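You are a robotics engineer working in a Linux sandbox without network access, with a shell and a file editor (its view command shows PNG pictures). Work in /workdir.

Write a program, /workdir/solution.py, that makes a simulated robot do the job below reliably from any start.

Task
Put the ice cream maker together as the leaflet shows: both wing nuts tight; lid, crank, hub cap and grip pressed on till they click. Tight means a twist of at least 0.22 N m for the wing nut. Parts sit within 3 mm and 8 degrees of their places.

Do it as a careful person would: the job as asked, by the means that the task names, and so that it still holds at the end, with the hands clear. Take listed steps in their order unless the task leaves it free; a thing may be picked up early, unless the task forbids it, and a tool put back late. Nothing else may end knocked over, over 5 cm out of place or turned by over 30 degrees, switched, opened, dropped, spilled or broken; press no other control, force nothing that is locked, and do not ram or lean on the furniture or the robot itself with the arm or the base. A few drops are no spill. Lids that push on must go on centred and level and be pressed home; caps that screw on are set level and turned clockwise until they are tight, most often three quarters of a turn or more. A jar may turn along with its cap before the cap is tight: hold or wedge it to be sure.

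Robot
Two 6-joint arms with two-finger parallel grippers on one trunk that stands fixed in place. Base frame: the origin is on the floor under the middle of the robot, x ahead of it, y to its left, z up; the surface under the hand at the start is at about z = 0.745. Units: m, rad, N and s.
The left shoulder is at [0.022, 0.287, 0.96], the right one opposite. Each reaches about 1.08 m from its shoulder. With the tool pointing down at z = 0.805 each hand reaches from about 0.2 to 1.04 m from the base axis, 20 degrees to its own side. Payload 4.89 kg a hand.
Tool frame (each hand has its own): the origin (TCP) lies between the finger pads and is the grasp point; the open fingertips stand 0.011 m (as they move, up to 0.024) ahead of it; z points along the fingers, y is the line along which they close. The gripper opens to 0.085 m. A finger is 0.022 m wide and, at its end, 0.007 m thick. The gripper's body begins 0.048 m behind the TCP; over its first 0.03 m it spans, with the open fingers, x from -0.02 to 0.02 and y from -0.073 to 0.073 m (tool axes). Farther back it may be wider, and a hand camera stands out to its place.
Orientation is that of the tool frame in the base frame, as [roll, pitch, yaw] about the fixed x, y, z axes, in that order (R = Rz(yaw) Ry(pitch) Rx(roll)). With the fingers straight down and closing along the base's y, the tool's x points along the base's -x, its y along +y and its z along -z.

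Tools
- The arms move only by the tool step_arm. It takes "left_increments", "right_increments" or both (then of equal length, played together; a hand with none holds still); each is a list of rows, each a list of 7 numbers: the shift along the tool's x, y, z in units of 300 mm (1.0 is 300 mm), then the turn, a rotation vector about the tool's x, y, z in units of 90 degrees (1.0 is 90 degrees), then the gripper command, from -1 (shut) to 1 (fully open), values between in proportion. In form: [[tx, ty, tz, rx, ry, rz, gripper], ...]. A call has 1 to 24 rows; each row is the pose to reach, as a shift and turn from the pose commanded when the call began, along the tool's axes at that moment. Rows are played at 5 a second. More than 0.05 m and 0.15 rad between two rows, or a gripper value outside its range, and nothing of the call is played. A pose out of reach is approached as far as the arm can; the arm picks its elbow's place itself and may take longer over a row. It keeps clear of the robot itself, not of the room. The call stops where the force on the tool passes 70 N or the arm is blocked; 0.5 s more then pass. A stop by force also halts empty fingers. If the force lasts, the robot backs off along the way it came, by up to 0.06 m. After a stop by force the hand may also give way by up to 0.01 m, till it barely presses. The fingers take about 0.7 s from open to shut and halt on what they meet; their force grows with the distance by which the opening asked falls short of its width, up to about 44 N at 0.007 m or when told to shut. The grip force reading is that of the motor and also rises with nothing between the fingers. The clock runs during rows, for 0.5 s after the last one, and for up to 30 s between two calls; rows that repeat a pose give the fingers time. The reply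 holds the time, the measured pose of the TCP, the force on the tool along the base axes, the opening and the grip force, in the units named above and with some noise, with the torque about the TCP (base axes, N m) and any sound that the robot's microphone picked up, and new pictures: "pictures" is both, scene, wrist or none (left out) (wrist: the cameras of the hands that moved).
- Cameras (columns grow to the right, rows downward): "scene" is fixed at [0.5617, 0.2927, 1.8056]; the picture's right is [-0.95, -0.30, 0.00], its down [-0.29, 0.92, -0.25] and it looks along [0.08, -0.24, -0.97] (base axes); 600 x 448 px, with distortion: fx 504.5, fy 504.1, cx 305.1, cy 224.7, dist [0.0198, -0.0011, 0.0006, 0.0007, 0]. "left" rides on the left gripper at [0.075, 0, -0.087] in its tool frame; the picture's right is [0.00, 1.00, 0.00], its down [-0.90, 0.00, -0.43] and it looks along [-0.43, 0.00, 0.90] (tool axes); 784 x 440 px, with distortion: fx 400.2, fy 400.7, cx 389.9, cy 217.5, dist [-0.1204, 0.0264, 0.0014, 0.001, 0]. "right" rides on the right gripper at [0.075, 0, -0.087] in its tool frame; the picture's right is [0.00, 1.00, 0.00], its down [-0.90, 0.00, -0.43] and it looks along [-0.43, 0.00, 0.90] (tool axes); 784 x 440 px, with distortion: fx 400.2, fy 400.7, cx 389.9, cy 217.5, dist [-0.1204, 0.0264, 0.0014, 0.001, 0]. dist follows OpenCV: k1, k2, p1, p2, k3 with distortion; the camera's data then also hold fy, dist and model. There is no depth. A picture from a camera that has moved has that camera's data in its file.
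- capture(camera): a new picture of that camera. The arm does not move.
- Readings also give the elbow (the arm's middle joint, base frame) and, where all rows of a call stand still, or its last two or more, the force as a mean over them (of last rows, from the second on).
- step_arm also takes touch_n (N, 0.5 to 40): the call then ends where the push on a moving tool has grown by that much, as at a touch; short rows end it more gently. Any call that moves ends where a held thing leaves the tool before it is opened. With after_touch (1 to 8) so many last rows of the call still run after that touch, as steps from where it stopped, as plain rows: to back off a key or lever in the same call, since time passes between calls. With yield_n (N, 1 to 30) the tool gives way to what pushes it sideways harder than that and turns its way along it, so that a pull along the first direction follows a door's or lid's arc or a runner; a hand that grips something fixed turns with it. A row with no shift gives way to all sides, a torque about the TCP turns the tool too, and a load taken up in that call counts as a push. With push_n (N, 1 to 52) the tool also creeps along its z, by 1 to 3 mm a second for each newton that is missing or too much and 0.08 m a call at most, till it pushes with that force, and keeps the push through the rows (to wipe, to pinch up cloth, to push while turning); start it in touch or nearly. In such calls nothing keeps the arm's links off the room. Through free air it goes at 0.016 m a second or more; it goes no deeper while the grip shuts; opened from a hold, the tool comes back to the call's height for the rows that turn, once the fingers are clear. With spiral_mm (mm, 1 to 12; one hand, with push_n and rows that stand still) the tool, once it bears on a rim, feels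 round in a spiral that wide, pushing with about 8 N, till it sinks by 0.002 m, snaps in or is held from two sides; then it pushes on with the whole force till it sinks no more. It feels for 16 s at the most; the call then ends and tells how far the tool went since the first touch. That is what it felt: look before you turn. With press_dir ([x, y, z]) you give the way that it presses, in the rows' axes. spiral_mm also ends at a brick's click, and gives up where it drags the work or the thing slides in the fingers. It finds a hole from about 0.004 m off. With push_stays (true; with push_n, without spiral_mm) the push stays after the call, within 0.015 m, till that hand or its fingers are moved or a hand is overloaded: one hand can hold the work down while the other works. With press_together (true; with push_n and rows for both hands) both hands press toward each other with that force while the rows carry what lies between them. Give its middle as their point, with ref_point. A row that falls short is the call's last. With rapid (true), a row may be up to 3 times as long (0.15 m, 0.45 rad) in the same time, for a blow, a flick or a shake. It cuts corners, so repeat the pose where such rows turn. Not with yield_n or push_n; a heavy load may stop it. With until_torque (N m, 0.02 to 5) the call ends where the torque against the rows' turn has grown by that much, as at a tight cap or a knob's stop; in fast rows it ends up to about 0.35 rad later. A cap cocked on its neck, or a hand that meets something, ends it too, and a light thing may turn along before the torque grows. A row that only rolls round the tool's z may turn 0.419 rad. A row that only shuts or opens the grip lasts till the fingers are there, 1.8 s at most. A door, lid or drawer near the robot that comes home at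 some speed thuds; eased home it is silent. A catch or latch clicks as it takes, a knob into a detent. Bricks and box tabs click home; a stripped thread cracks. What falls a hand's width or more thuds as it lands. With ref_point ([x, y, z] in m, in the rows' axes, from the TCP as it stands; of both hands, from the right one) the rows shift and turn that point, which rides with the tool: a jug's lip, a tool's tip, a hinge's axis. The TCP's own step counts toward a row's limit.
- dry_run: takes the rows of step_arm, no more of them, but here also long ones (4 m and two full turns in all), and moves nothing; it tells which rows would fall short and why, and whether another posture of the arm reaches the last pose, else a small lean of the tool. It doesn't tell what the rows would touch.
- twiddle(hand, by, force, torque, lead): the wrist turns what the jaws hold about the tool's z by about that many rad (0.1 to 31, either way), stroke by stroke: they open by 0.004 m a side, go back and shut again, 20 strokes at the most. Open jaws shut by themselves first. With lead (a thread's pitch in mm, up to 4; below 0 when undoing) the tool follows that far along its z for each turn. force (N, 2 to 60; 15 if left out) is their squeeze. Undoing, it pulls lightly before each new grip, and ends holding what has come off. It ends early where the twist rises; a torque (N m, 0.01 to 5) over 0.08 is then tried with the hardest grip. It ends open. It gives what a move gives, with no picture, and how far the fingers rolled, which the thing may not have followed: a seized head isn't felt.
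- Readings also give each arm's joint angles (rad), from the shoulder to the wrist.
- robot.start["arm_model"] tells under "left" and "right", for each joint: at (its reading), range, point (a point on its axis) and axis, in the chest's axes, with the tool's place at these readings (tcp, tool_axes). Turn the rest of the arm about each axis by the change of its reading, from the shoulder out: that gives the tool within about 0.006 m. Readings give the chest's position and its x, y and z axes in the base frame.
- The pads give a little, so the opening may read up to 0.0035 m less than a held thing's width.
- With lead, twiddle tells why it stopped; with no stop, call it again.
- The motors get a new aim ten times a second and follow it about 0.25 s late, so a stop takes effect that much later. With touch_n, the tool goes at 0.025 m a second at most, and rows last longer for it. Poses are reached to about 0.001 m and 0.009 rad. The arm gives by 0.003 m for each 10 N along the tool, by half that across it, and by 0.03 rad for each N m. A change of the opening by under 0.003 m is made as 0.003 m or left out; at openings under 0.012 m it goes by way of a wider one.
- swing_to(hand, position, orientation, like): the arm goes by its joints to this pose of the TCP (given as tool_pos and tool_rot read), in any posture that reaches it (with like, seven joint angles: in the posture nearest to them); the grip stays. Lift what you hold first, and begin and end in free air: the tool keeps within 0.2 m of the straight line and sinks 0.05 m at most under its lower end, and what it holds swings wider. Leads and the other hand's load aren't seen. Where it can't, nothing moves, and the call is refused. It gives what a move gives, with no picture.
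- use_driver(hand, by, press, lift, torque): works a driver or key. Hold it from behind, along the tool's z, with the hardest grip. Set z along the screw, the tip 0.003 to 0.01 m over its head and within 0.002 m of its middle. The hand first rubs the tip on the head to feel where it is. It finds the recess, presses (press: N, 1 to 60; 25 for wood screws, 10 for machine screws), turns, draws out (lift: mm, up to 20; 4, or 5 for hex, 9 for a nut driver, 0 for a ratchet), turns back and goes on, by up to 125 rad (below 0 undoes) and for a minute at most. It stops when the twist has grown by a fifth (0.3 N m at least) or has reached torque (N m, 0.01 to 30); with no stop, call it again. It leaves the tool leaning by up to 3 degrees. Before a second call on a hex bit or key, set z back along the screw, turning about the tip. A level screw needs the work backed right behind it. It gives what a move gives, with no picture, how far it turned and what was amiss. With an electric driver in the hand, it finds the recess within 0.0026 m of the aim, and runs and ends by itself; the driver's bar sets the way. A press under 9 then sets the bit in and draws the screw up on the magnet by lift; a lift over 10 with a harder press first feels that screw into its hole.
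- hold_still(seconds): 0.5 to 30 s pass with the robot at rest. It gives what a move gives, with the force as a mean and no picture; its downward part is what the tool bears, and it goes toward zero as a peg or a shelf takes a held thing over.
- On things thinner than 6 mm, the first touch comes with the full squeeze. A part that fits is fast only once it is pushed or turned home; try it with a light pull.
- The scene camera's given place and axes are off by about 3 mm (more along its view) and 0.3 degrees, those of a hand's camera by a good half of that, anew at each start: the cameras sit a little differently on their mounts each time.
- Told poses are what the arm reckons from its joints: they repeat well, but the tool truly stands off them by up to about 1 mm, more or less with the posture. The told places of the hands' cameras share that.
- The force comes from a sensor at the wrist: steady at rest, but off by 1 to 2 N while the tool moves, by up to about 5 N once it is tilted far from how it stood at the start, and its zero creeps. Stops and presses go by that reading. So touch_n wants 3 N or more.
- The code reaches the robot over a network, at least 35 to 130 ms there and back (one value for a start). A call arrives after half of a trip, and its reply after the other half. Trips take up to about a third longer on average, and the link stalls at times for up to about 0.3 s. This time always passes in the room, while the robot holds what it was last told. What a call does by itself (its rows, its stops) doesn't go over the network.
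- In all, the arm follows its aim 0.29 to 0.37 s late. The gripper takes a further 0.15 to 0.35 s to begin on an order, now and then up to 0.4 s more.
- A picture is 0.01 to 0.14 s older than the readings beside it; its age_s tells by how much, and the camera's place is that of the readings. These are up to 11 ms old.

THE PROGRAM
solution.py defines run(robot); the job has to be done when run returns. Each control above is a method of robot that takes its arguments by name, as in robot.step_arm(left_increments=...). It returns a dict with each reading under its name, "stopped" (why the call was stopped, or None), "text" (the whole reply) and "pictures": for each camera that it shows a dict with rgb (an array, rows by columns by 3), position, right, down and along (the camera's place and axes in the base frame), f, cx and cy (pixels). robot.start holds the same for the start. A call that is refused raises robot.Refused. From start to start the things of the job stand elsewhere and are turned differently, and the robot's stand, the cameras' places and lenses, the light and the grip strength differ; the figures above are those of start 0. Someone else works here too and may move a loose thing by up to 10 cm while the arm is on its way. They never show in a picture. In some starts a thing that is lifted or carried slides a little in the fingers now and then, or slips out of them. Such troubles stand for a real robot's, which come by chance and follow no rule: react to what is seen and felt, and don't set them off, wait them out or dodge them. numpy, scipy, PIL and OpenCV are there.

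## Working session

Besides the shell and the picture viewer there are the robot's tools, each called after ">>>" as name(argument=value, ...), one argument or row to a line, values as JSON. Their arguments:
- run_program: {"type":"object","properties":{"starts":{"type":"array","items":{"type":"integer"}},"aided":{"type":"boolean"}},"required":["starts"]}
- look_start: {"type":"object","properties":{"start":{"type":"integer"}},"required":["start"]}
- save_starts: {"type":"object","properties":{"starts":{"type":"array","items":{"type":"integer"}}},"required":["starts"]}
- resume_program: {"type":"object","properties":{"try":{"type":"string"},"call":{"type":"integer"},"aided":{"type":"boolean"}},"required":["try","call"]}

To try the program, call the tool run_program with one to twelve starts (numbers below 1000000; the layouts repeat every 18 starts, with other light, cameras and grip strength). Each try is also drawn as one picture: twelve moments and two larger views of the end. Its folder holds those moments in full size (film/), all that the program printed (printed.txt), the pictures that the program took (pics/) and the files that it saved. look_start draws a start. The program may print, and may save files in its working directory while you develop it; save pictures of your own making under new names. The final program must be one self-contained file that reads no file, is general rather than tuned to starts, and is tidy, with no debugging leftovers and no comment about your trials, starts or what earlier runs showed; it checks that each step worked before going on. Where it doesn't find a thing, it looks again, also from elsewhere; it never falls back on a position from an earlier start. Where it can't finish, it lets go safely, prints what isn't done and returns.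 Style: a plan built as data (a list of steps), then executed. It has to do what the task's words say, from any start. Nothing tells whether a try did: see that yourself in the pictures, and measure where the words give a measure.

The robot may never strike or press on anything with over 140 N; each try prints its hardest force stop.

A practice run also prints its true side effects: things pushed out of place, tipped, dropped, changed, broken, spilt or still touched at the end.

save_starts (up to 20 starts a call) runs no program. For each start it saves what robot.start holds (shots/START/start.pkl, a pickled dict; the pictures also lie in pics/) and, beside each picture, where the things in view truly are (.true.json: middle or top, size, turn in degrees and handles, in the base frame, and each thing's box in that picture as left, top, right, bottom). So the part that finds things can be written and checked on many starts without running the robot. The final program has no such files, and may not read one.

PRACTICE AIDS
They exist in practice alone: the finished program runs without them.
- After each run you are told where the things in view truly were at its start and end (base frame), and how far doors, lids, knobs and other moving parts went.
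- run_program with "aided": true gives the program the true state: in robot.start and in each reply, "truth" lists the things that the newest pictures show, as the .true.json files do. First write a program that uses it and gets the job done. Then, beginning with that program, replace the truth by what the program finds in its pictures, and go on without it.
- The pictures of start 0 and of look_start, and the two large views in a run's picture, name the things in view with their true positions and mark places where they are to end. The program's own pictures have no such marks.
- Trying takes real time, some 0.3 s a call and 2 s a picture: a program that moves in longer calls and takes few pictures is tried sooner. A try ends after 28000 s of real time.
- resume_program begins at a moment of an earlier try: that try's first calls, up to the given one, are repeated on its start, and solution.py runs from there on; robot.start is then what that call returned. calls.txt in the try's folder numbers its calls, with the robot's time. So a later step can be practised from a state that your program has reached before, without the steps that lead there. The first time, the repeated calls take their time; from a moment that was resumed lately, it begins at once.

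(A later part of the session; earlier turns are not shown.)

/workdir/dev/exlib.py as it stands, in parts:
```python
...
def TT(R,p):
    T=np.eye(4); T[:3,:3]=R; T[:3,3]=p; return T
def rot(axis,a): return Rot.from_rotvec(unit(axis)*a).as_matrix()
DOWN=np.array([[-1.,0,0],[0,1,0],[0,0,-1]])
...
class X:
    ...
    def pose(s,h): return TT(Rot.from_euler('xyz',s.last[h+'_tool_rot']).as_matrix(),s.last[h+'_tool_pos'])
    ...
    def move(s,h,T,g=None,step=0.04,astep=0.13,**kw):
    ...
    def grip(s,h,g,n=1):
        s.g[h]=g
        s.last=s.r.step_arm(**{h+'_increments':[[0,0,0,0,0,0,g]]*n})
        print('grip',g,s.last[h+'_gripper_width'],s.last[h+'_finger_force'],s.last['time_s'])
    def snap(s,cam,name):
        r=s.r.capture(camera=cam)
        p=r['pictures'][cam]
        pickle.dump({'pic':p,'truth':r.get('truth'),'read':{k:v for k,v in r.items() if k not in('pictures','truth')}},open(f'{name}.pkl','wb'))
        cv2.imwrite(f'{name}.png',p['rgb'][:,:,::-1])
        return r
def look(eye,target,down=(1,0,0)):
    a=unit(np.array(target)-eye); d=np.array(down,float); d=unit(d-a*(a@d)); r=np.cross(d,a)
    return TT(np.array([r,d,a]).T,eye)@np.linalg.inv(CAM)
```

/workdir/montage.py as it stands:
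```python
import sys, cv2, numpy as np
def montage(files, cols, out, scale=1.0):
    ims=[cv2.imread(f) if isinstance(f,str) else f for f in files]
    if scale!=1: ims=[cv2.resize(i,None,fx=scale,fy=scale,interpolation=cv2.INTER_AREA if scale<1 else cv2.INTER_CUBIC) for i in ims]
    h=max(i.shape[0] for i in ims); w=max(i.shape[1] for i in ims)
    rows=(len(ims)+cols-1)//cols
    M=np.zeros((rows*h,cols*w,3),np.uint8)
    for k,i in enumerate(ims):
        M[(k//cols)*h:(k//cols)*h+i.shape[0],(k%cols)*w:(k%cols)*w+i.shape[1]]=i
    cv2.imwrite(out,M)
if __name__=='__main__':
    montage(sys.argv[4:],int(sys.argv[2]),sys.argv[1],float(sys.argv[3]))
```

View /workdir/v/a.png

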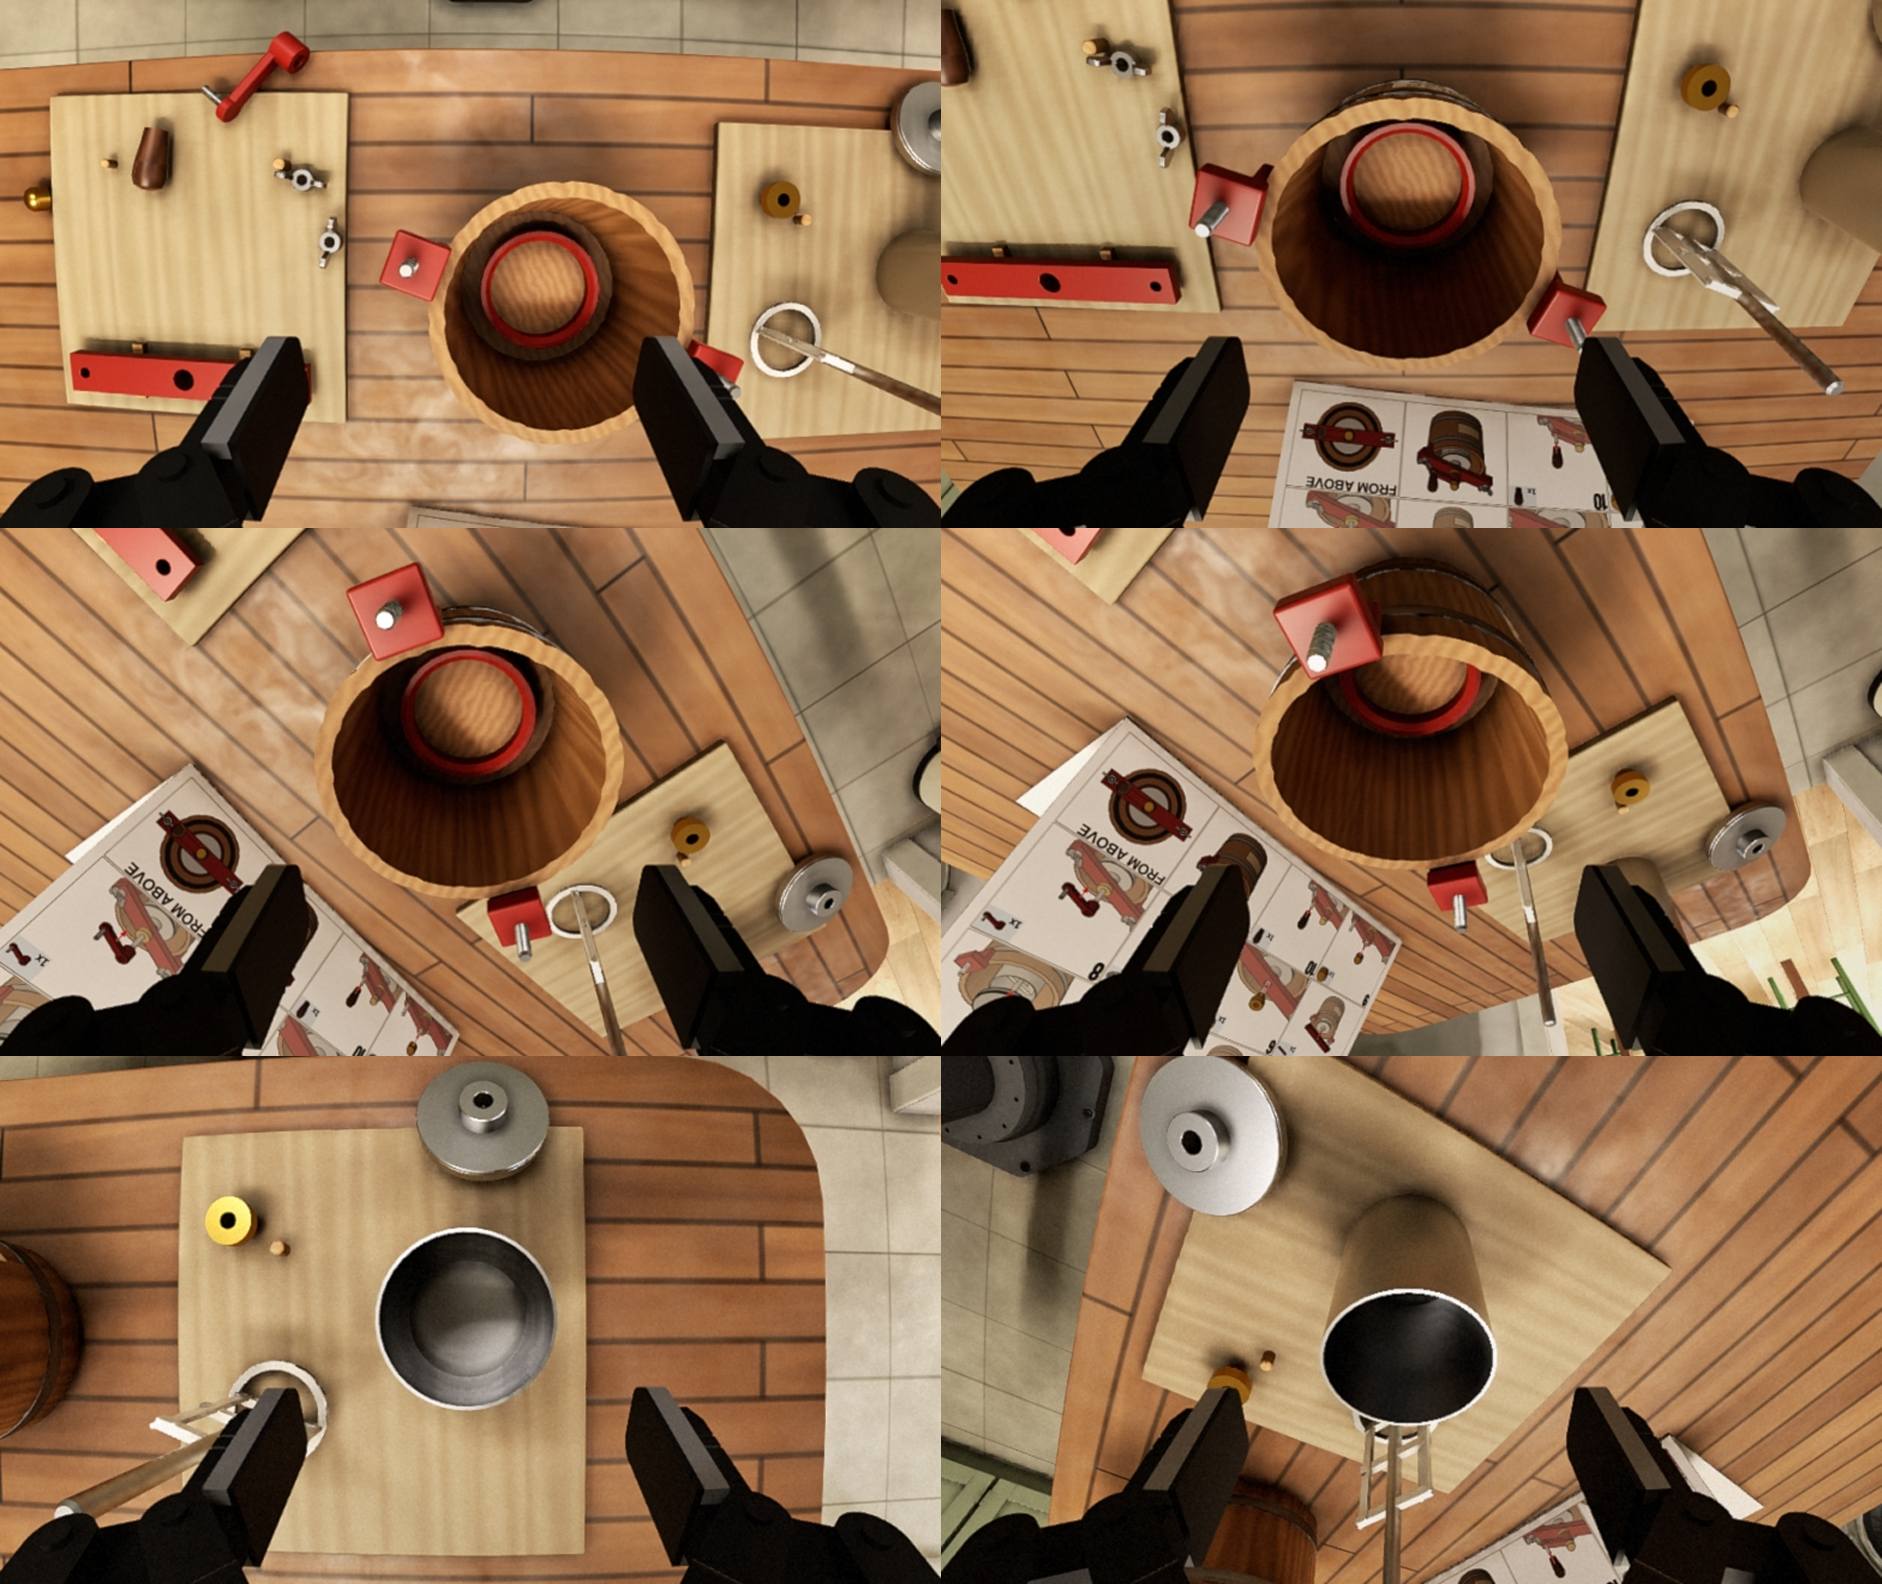

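View /workdir/v/b.png

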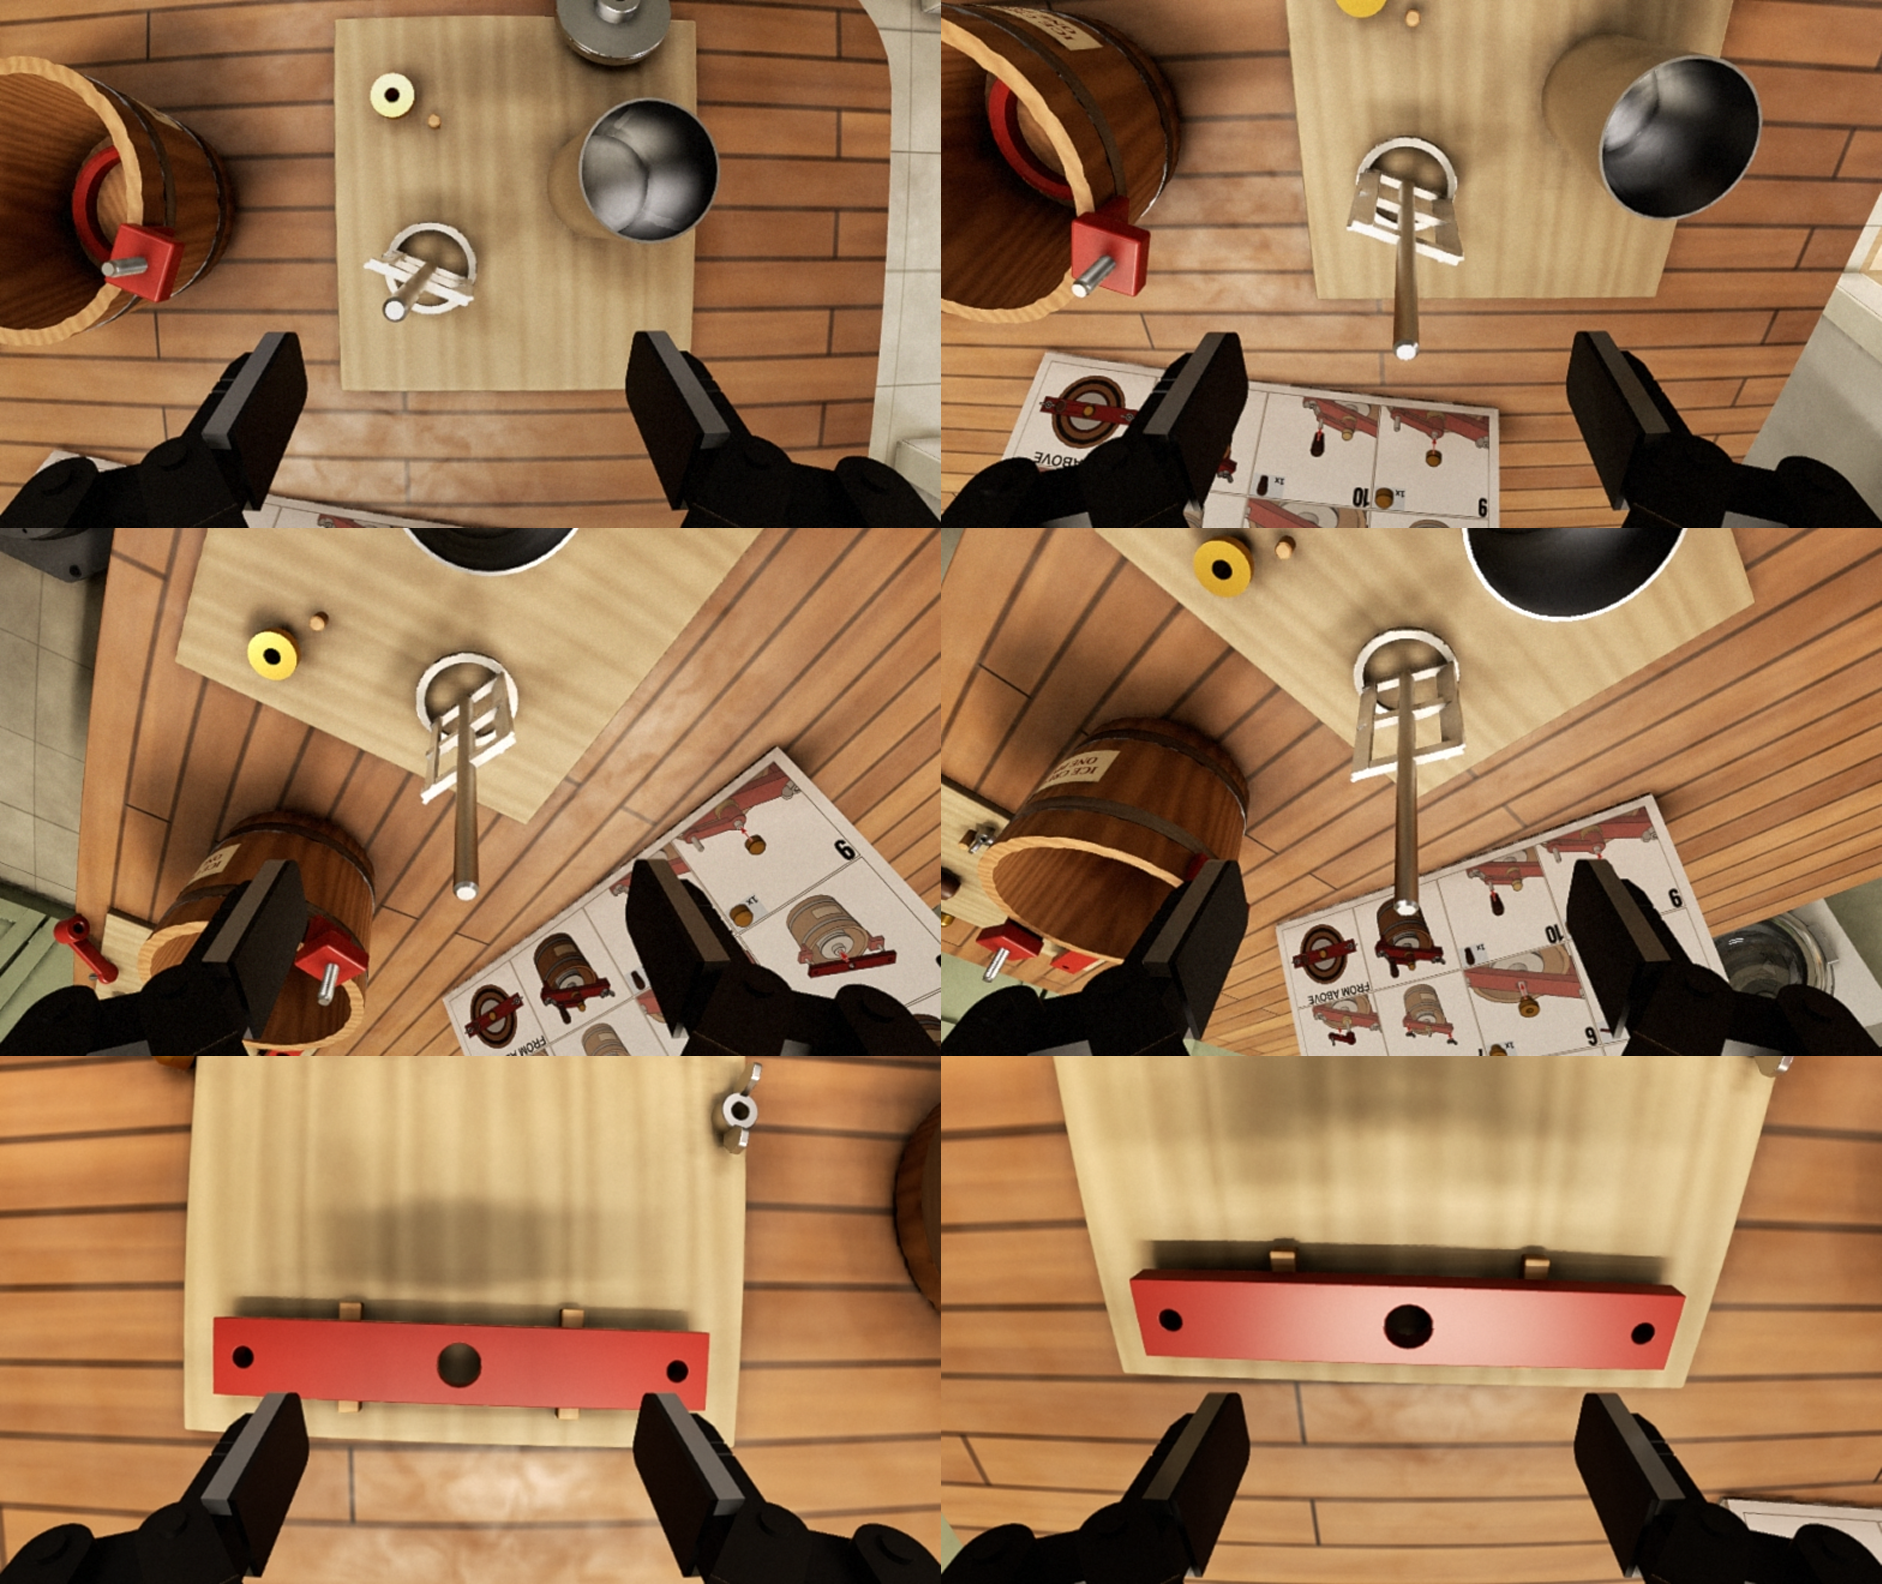

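```bash
cd /workdir/runs/005_start2; python3 - <<'E'
import cv2,sys
sys.path.insert(0,'/workdir')
from montage import montage
ims=[]
for n in ['bush5','lid6','nut7','nut8','crank9','cap10','grip11']:
    for i in (0,1):
        im=cv2.imread(f'{n}_{i}.png'); r=150 if n in('lid6','crank9') else 90
        ims.append(cv2.resize(im[217-r:217+r,390-r:390+r],(470,470),interpolation=cv2.INTER_CUBIC))
montage(ims,4,'/workdir/v/a.png')
E
```

```text
(no output)
```

View /workdir/v/a.png

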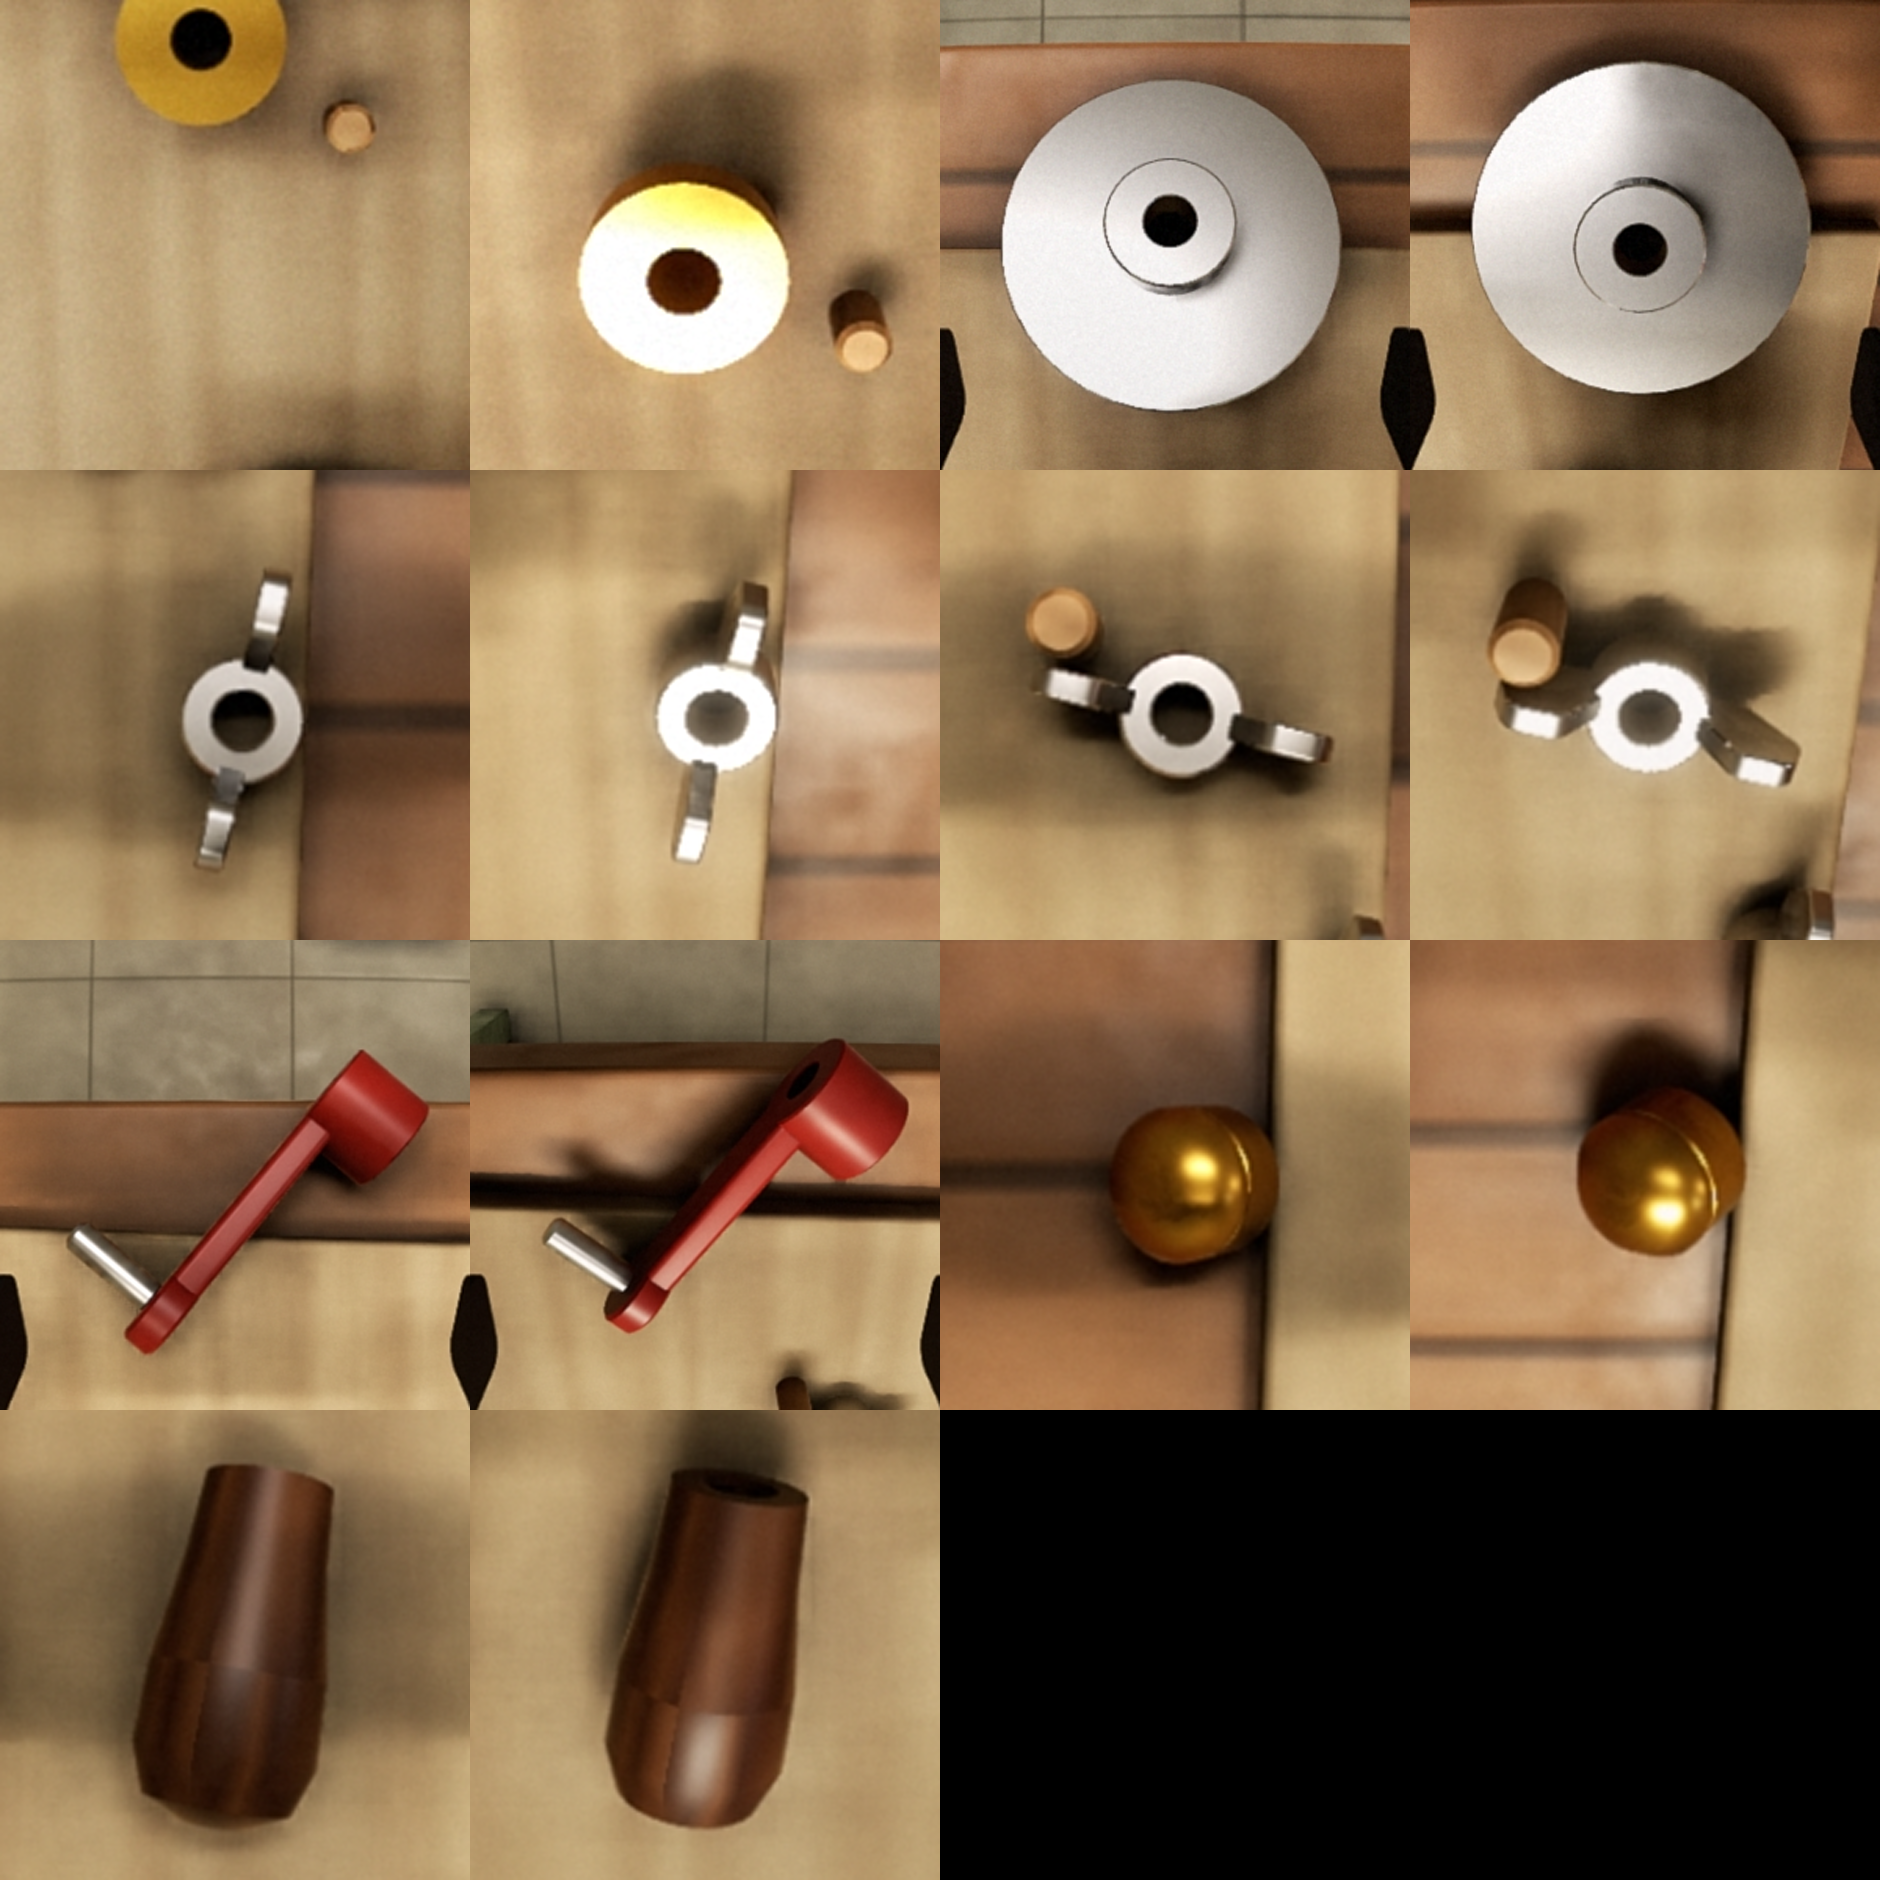

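```bash
cd /workdir && cat > dev/e3.py <<'E'
def run(robot):
    x=X(robot)
    h='right'
    def show(tag,T):
        D=np.linalg.inv(x.pose(h))@T
        print(tag,x.last['time_s'],D[:3,3]*1000,Rot.from_matrix(D[:3,:3]).as_rotvec()*1000,x.last[h+'_ft_force'],x.last[h+'_ft_torque'])
    cmd=x.pose(h)
    for d,a in [((0.1,0,0),0),((0,-0.05,0.02),0.5),((0.002,0,0),0),((0.0005,0.0005,0),0),((-0.102,0.05,-0.02),-0.5)]:
        T=TT(rot((0,0,1),a)@cmd[:3,:3],cmd[:3,3]+d)
        D=np.linalg.inv(cmd)@T; rv=Rot.from_matrix(D[:3,:3]).as_rotvec(); t=D[:3,3]
        n=max(1,int(np.ceil(max(np.linalg.norm(t)/0.04,np.linalg.norm(rv)/0.13))))
        x.last=robot.step_arm(right_increments=[list(t*k/n/0.3)+list(rv*k/n/(np.pi/2))+[1] for k in range(1,n+1)])
        cmd=T; show('move',T)
        for i in range(3):
            x.last=robot.hold_still(seconds=0.5); show(' still',T)
    print(x.last['text']); print(x.last.keys())
    r=robot.dry_run(right_increments=[[0,0,0.1,0,0,0,1],[-3,0,0,0,0,0,1]]); print(r)
    for g in [0.8,0.5,0,-0.5,-0.8,-1,-0.5,0,1]:
        x.grip(h,g); x.last=robot.hold_still(seconds=0.5); print('   ',x.last[h+'_gripper_width'],x.last[h+'_finger_force'])
        if g in (0,-1,-0.5,0.5): x.snap(h,f'g{g}')
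    # look at the right hand with the left camera
    x.move('right',TT(DOWN,[0.62,-0.12,1.08]))
    c=np.array([0.60,-0.12,1.14])
    x.move('left',TT(DOWN,[0.6,0.35,1.1]))
    Tl=look(c+[0,0.27,0.05],c,(0,0,1))
    print(Tl)
    Tl=TT(rot((1,0,0),-1.0)@rot((0,0,1),np.pi/2)@DOWN,[0.6,0.12,1.08]); print(Tl)
    x.move('left',Tl); x.last=robot.hold_still(seconds=0.5); x.snap('left','side'); print(x.last['text'])
    pickle.dump(x.last,open('side_read.pkl','wb'))
    x.move('right',TT(rot((0,0,1),-np.pi/2)@DOWN,[0.62,-0.12,1.08])); x.last=robot.hold_still(seconds=0.5); x.snap('left','front')
    pickle.dump(x.last,open('front_read.pkl','wb'))
    x.grip('right',-0.4); x.snap('left','front2'); x.snap('scene','scene')
    pickle.dump(x.last,open('front2_read.pkl','wb'))
E
cat dev/exlib.py dev/e3.py > solution.py
```

```text
(no output)
```

>>> run_program(
  starts=[10],
)

```text
start 10: the program ran to its end; ended at 62 s after 56 calls; force stops 0; side effects: none; picture: runs/006_start10/film.png
truly, at the start (base frame, m): ice cream maker tub middle [0.611, -0.081, 0.826], turned 5.0 degrees; cream can middle [0.746, 0.296, 0.807], turned 89.0 degrees; dasher middle [0.679, 0.093, 0.841], turned 62.0 degrees; freezer bridge middle [0.72, -0.34, 0.769], turned -90.0 degrees; shaft bushing middle [0.584, 0.119, 0.765], turned 147.0 degrees; cream can lid middle [0.638, 0.229, 0.767], turned -152.0 degrees; wing nut middle [0.608, -0.282, 0.765], turned -159.0 degrees; wing nut middle [0.488, -0.359, 0.765], turned 49.0 degrees; freezer crank middle [0.54, -0.288, 0.777], turned -90.0 degrees; hub cap middle [0.635, -0.471, 0.764], turned -111.0 degrees; crank grip middle [0.851, -0.423, 0.758], turned -16.0 degrees; first ice cream maker parts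 board middle [0.615, 0.206, 0.756], turned -88.0 degrees; second ice cream maker parts board middle [0.62, -0.34, 0.759], turned -90.0 degrees
truly, at the end (base frame, m): ice cream maker tub middle [0.611, -0.081, 0.826], turned 5.0 degrees; cream can middle [0.746, 0.296, 0.807], turned 89.0 degrees; dasher middle [0.679, 0.093, 0.841], turned 62.0 degrees; freezer bridge middle [0.72, -0.34, 0.769], turned -90.0 degrees; shaft bushing middle [0.584, 0.119, 0.765], turned 147.0 degrees; cream can lid middle [0.638, 0.229, 0.767], turned -152.0 degrees; wing nut middle [0.608, -0.282, 0.765], turned -159.0 degrees; wing nut middle [0.488, -0.359, 0.765], turned 49.0 degrees; freezer crank middle [0.54, -0.288, 0.777], turned -90.0 degrees; hub cap middle [0.635, -0.471, 0.764], turned -111.0 degrees; crank grip middle [0.851, -0.423, 0.758], turned -16.0 degrees; first ice cream maker parts board middle [0.615, 0.206, 0.756], turned -88.0 degrees; second ice cream maker parts board middle [0.62, -0.34, 0.759], turned -90.0 degrees; ice cream maker leaflet middle [0.969, -0.146, 0.878], turned -82.0 degrees
h', 'right_finger_force', 'right_joint angles', 'right_elbow', 'chest position', 'chest axes', 'pictures'])
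{'stopped': None, 'text': 'right hand would fall short: row 2 (row 2: joint 3 at its end (1 is at the shoulder); short by 0.606 m and 0.0 rad; no clear posture reaches the last pose from here)', 'right hand would fall short': 'row 2 (row 2: joint 3 at its end (1 is at the shoulder); short by 0.606 m and 0.0 rad; no clear posture reaches the last pose from here)', 'pictures': {}}
grip 0.8 0.0771 0.1 23.9
    0.0771 0.1
grip 0.5 0.0644 0.0 26.4
    0.0644 0.0
grip 0 0.0424 0.0 28.9
    0.0424 0.1
grip -0.5 0.0211 0.0 31.4
    0.0211 0.0
grip -0.8 0.0084 0.0 34.0
    0.0084 0.1
grip -1 0.0 30.0 36.2
    0.0 30.0
grip -0.5 0.0209 0.0 38.7
    0.0209 0.0
grip 0 0.0428 0.1 41.3
    0.0428 0.1
grip 1 0.0853 0.0 44.2
    0.0853 0.0
right t 48.1 err [-0.0001 -0.0005  0.0002] [-0.0016 -0.001   0.0016] F [-0.4, 0.2, -0.4] q [0.281, 0.316, 0.0, 1.361, 1.676, 1.573, 0.278]
left t 50.2 err [-0.0004 -0.0001  0.0002] [-0.0036  0.      0.0006] F [1.0, -0.2, -0.8] q [-0.12, 0.087, 0.0, 1.588, 1.676, 1.567, -0.122]
[[ 0.      1.      0.      0.6   ]
 [ 0.5885  0.     -0.8084  0.0355]
 [-0.8084  0.     -0.5885  1.1994]
 [ 0.      0.      0.      1.    ]]
[[-0.     -1.      0.      0.6   ]
 [-0.5403  0.     -0.8415  0.12  ]
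 [ 0.8415 -0.     -0.5403  1.08  ]
 [ 0.      0.      0.      1.    ]]
left t 53.8 err [ 0.0009  0.0004 -0.0007] [-0.0012  0.002  -0.0028] F [0.7, -0.3, -1.4] q [-0.07, 0.175, 0.0, 1.81, 1.878, 0.576, 1.44]
time_s: 54.9
left_tool_pos: [0.6003, 0.12, 1.079]
left_tool_rot: [-3.135, -1.0, -1.576]
left_ft_force: [0.7, -0.6, -1.5]
left_mean force: [0.68, -0.65, -1.52]
left_ft_torque: [-0.13, 0.03, -0.08]
left_gripper_width: 0.0853
left_finger_force: 0.0
left_joint angles: [-0.07, 0.175, 0.0, 1.812, 1.88, 0.574, 1.44]
left_elbow: [0.1341, 0.418, 1.3788]
right_tool_pos: [0.6199, -0.12, 1.0802]
right_tool_rot: [-3.141, -0.002, -3.14]
right_ft_force: [-0.1, 0.3, 0.3]
right_mean force: [-0.07, 0.09, 0.02]
right_ft_torque: [-0.04, 0.02, 0.0]
right_gripper_width: 0.0853
right_finger_force: 0.0
right_joint angles: [0.279, 0.314, 0.0, 1.363, 1.677, 1.569, 0.276]
right_elbow: [0.184, -0.3771, 1.3641]
chest position: [0.0001, 0.0002, 0.9599]
chest axes: [[1.0, 0.0, 0.0], [0.0, 1.0, 0.0], [0.0, 0.0, 1.0]]
right t 58.4 err [ 0.0002 -0.0009 -0.0003] [ 0.0016 -0.003   0.0002] F [-0.1, 0.8, -0.3] q [0.278, 0.314, 0.0, 1.365, 1.681, 1.567, 1.848]
grip -0.4 0.0256 0.0 61.5
```

```bash
cd /workdir; d=$(ls -d runs/* | tail -1); cat $d/printed.txt; python3 montage.py v/a.png 2 1.2 $d/side.png $d/front.png $d/front2.png $d/g-1.png $d/g-0.5.png $d/g0.png
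```

```text
move 1.4 [-0.1005 -0.9004 -0.2986] [ 0.     -2.      0.0032] [-0.5, 0.3, -0.5] [-0.06, -0.09, 0.0]
 still 2.4 [-0.2011 -0.8004 -0.2983] [-0. -0. -0.] [-0.8, 0.2, -0.1] [-0.05, -0.11, -0.01]
 still 3.5 [-0.2011 -0.8004 -0.2983] [-0. -0. -0.] [-0.9, 0.1, -0.2] [-0.03, -0.13, -0.01]
 still 4.6 [-0.2011 -0.8004 -0.2983] [-0. -0. -0.] [-0.5, 0.2, -0.2] [-0.05, -0.06, -0.01]
move 6.2 [ 0.4173 -0.3421  0.3985] [2.1933 1.0016 3.1848] [-0.4, 0.2, -0.3] [-0.03, -0.04, -0.01]
 still 7.2 [ 0.3297 -0.3902  0.3988] [2.1933 1.0016 3.1848] [0.0, 0.2, -0.7] [-0.03, 0.02, -0.01]
 still 8.3 [ 0.3297 -0.3902  0.3988] [2.1933 1.0016 3.1848] [-0.1, 0.1, -0.4] [-0.02, -0.01, 0.0]
 still 9.4 [ 0.4173 -0.3421  0.3985] [2.1933 1.0016 3.1848] [-0.2, 0.3, -0.2] [-0.04, 0.0, -0.01]
move 10.3 [ 0.601  -0.4691  0.2979] [2.1933 1.0016 3.1848] [0.1, 0.4, 0.0] [-0.07, 0.04, 0.0]
 still 11.4 [ 0.6886 -0.4209  0.2977] [2.1933 1.0016 3.1848] [0.0, 0.4, -0.2] [-0.06, 0.02, -0.01]
 still 12.5 [ 0.6886 -0.4209  0.2977] [2.1933 1.0016 3.1848] [0.0, 0.2, -0.3] [-0.04, 0.02, -0.01]
 still 13.5 [ 0.601  -0.4691  0.2979] [2.1933 1.0016 3.1848] [0.1, 0.2, -0.1] [-0.04, 0.03, -0.01]
move 14.5 [ 0.0096 -0.2236  0.2998] [2.1933 1.0016 3.1848] [-0.1, 0.3, -0.4] [-0.05, 0.0, 0.0]
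 still 15.6 [ 0.0096 -0.2236  0.2998] [2.1933 1.0016 3.1848] [-0.4, 0.4, -0.5] [-0.07, -0.03, 0.0]
 still 16.6 [ 0.0096 -0.2236  0.2998] [2.1933 1.0016 3.1848] [-0.2, 0.2, -0.2] [-0.04, 0.0, 0.0]
 still 17.7 [ 0.0096 -0.2236  0.2998] [2.1933 1.0016 3.1848] [-0.1, 0.1, -0.4] [-0.02, 0.0, -0.01]
move 19.3 [ 0.2005 -0.2997  0.0005] [ 0.0022 -1.9965  2.1885] [0.0, 0.6, -0.3] [-0.07, 0.01, -0.01]
 still 20.4 [ 0.5005 -0.2992  0.0007] [ 1.0011 -2.9976  2.1886] [0.0, 0.3, 0.0] [-0.03, 0.0, -0.01]
 still 21.4 [ 0.5005 -0.2992  0.0007] [ 1.0011 -2.9976  2.1886] [-0.1, 0.1, -0.2] [0.0, -0.01, -0.01]
 still 22.5 [ 0.5005 -0.2992  0.0007] [ 1.0011 -2.9976  2.1886] [0.0, 0.2, -0.2] [-0.01, 0.0, 0.0]
time_s: 22.5
left_tool_pos: [0.5539, 0.0853, 1.0409]
left_tool_rot: [3.142, 0.0, 3.141]
left_ft_force: [0.0, 0.1, -0.4]
left_mean force: [0.06, -0.13, -0.22]
left_ft_torque: [0.0, 0.01, 0.01]
left_gripper_width: 0.0853
left_finger_force: 0.0
left_joint angles: [0.37, 0.237, 0.0, 1.566, 1.803, 1.571, 0.368]
left_elbow: [0.151, 0.377, 1.3728]
right_tool_pos: [0.6112, -0.4991, 1.0899]
right_tool_rot: [-3.141, -0.001, -3.14]
right_ft_force: [0.0, 0.2, -0.2]
right_mean force: [0.0, 0.21, -0.3]
right_ft_torque: [-0.01, 0.0, 0.0]
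right_gripper_width: 0.0853
right_finger_force: 0.0
right_joint angles: [-0.386, 0.122, 0.0, 1.574, 1.696, 1.573, -0.387]
right_elbow: [0.111, -0.4331, 1.3819]
chest position: [0.0001, 0.0002, 0.9599]
chest axes: [[1.0, 0.0, 0.0], [0.0, 1.0, 0.0], [0.0, 0.0, 1.0]]
dict_keys(['stopped', 'text', 'time_s', 'left_tool_pos', 'left_tool_rot', 'left_ft_force', 'left_mean force', 'left_ft_torque', 'left_gripper_width', 'left_finger_force', 'left_joint angles', 'left_elbow', 'right_tool_pos', 'right_tool_rot', 'right_ft_force', 'right_mean force', 'right_ft_torque', 'right_gripper_width', 'right_finger_force', 'right_joint angles', 'right_elbow', 'chest position', 'chest axes', 'pictures'])
{'stopped': None, 'text': 'right hand would fall short: row 2 (row 2: joint 3 at its end (1 is at the shoulder); short by 0.606 m and 0.0 rad; no clear posture reaches the last pose from here)', 'right hand would fall short': 'row 2 (row 2: joint 3 at its end (1 is at the shoulder); short by 0.606 m and 0.0 rad; no clear posture reaches the last pose from here)', 'pictures': {}}
grip 0.8 0.0771 0.1 23.9
    0.0771 0.1
grip 0.5 0.0644 0.0 26.4
    0.0644 0.0
grip 0 0.0424 0.0 28.9
    0.0424 0.1
grip -0.5 0.0211 0.0 31.4
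    0.0211 0.0
grip -0.8 0.0084 0.0 34.0
    0.0084 0.1
grip -1 0.0 30.0 36.2
    0.0 30.0
grip -0.5 0.0209 0.0 38.7
    0.0209 0.0
grip 0 0.0428 0.1 41.3
    0.0428 0.1
grip 1 0.0853 0.0 44.2
    0.0853 0.0
right t 48.1 err [-0.0001 -0.0005  0.0002] [-0.0016 -0.001   0.0016] F [-0.4, 0.2, -0.4] q [0.281, 0.316, 0.0, 1.361, 1.676, 1.573, 0.278]
left t 50.2 err [-0.0004 -0.0001  0.0002] [-0.0036  0.      0.0006] F [1.0, -0.2, -0.8] q [-0.12, 0.087, 0.0, 1.588, 1.676, 1.567, -0.122]
[[ 0.      1.      0.      0.6   ]
 [ 0.5885  0.     -0.8084  0.0355]
 [-0.8084  0.     -0.5885  1.1994]
 [ 0.      0.      0.      1.    ]]
[[-0.     -1.      0.      0.6   ]
 [-0.5403  0.     -0.8415  0.12  ]
 [ 0.8415 -0.     -0.5403  1.08  ]
 [ 0.      0.      0.      1.    ]]
left t 53.8 err [ 0.0009  0.0004 -0.0007] [-0.0012  0.002  -0.0028] F [0.7, -0.3, -1.4] q [-0.07, 0.175, 0.0, 1.81, 1.878, 0.576, 1.44]
time_s: 54.9
left_tool_pos: [0.6003, 0.12, 1.079]
left_tool_rot: [-3.135, -1.0, -1.576]
left_ft_force: [0.7, -0.6, -1.5]
left_mean force: [0.68, -0.65, -1.52]
left_ft_torque: [-0.13, 0.03, -0.08]
left_gripper_width: 0.0853
left_finger_force: 0.0
left_joint angles: [-0.07, 0.175, 0.0, 1.812, 1.88, 0.574, 1.44]
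left_elbow: [0.1341, 0.418, 1.3788]
right_tool_pos: [0.6199, -0.12, 1.0802]
right_tool_rot: [-3.141, -0.002, -3.14]
right_ft_force: [-0.1, 0.3, 0.3]
right_mean force: [-0.07, 0.09, 0.02]
right_ft_torque: [-0.04, 0.02, 0.0]
right_gripper_width: 0.0853
right_finger_force: 0.0
right_joint angles: [0.279, 0.314, 0.0, 1.363, 1.677, 1.569, 0.276]
right_elbow: [0.184, -0.3771, 1.3641]
chest position: [0.0001, 0.0002, 0.9599]
chest axes: [[1.0, 0.0, 0.0], [0.0, 1.0, 0.0], [0.0, 0.0, 1.0]]
right t 58.4 err [ 0.0002 -0.0009 -0.0003] [ 0.0016 -0.003   0.0002] F [-0.1, 0.8, -0.3] q [0.278, 0.314, 0.0, 1.365, 1.681, 1.567, 1.848]
grip -0.4 0.0256 0.0 61.5
```

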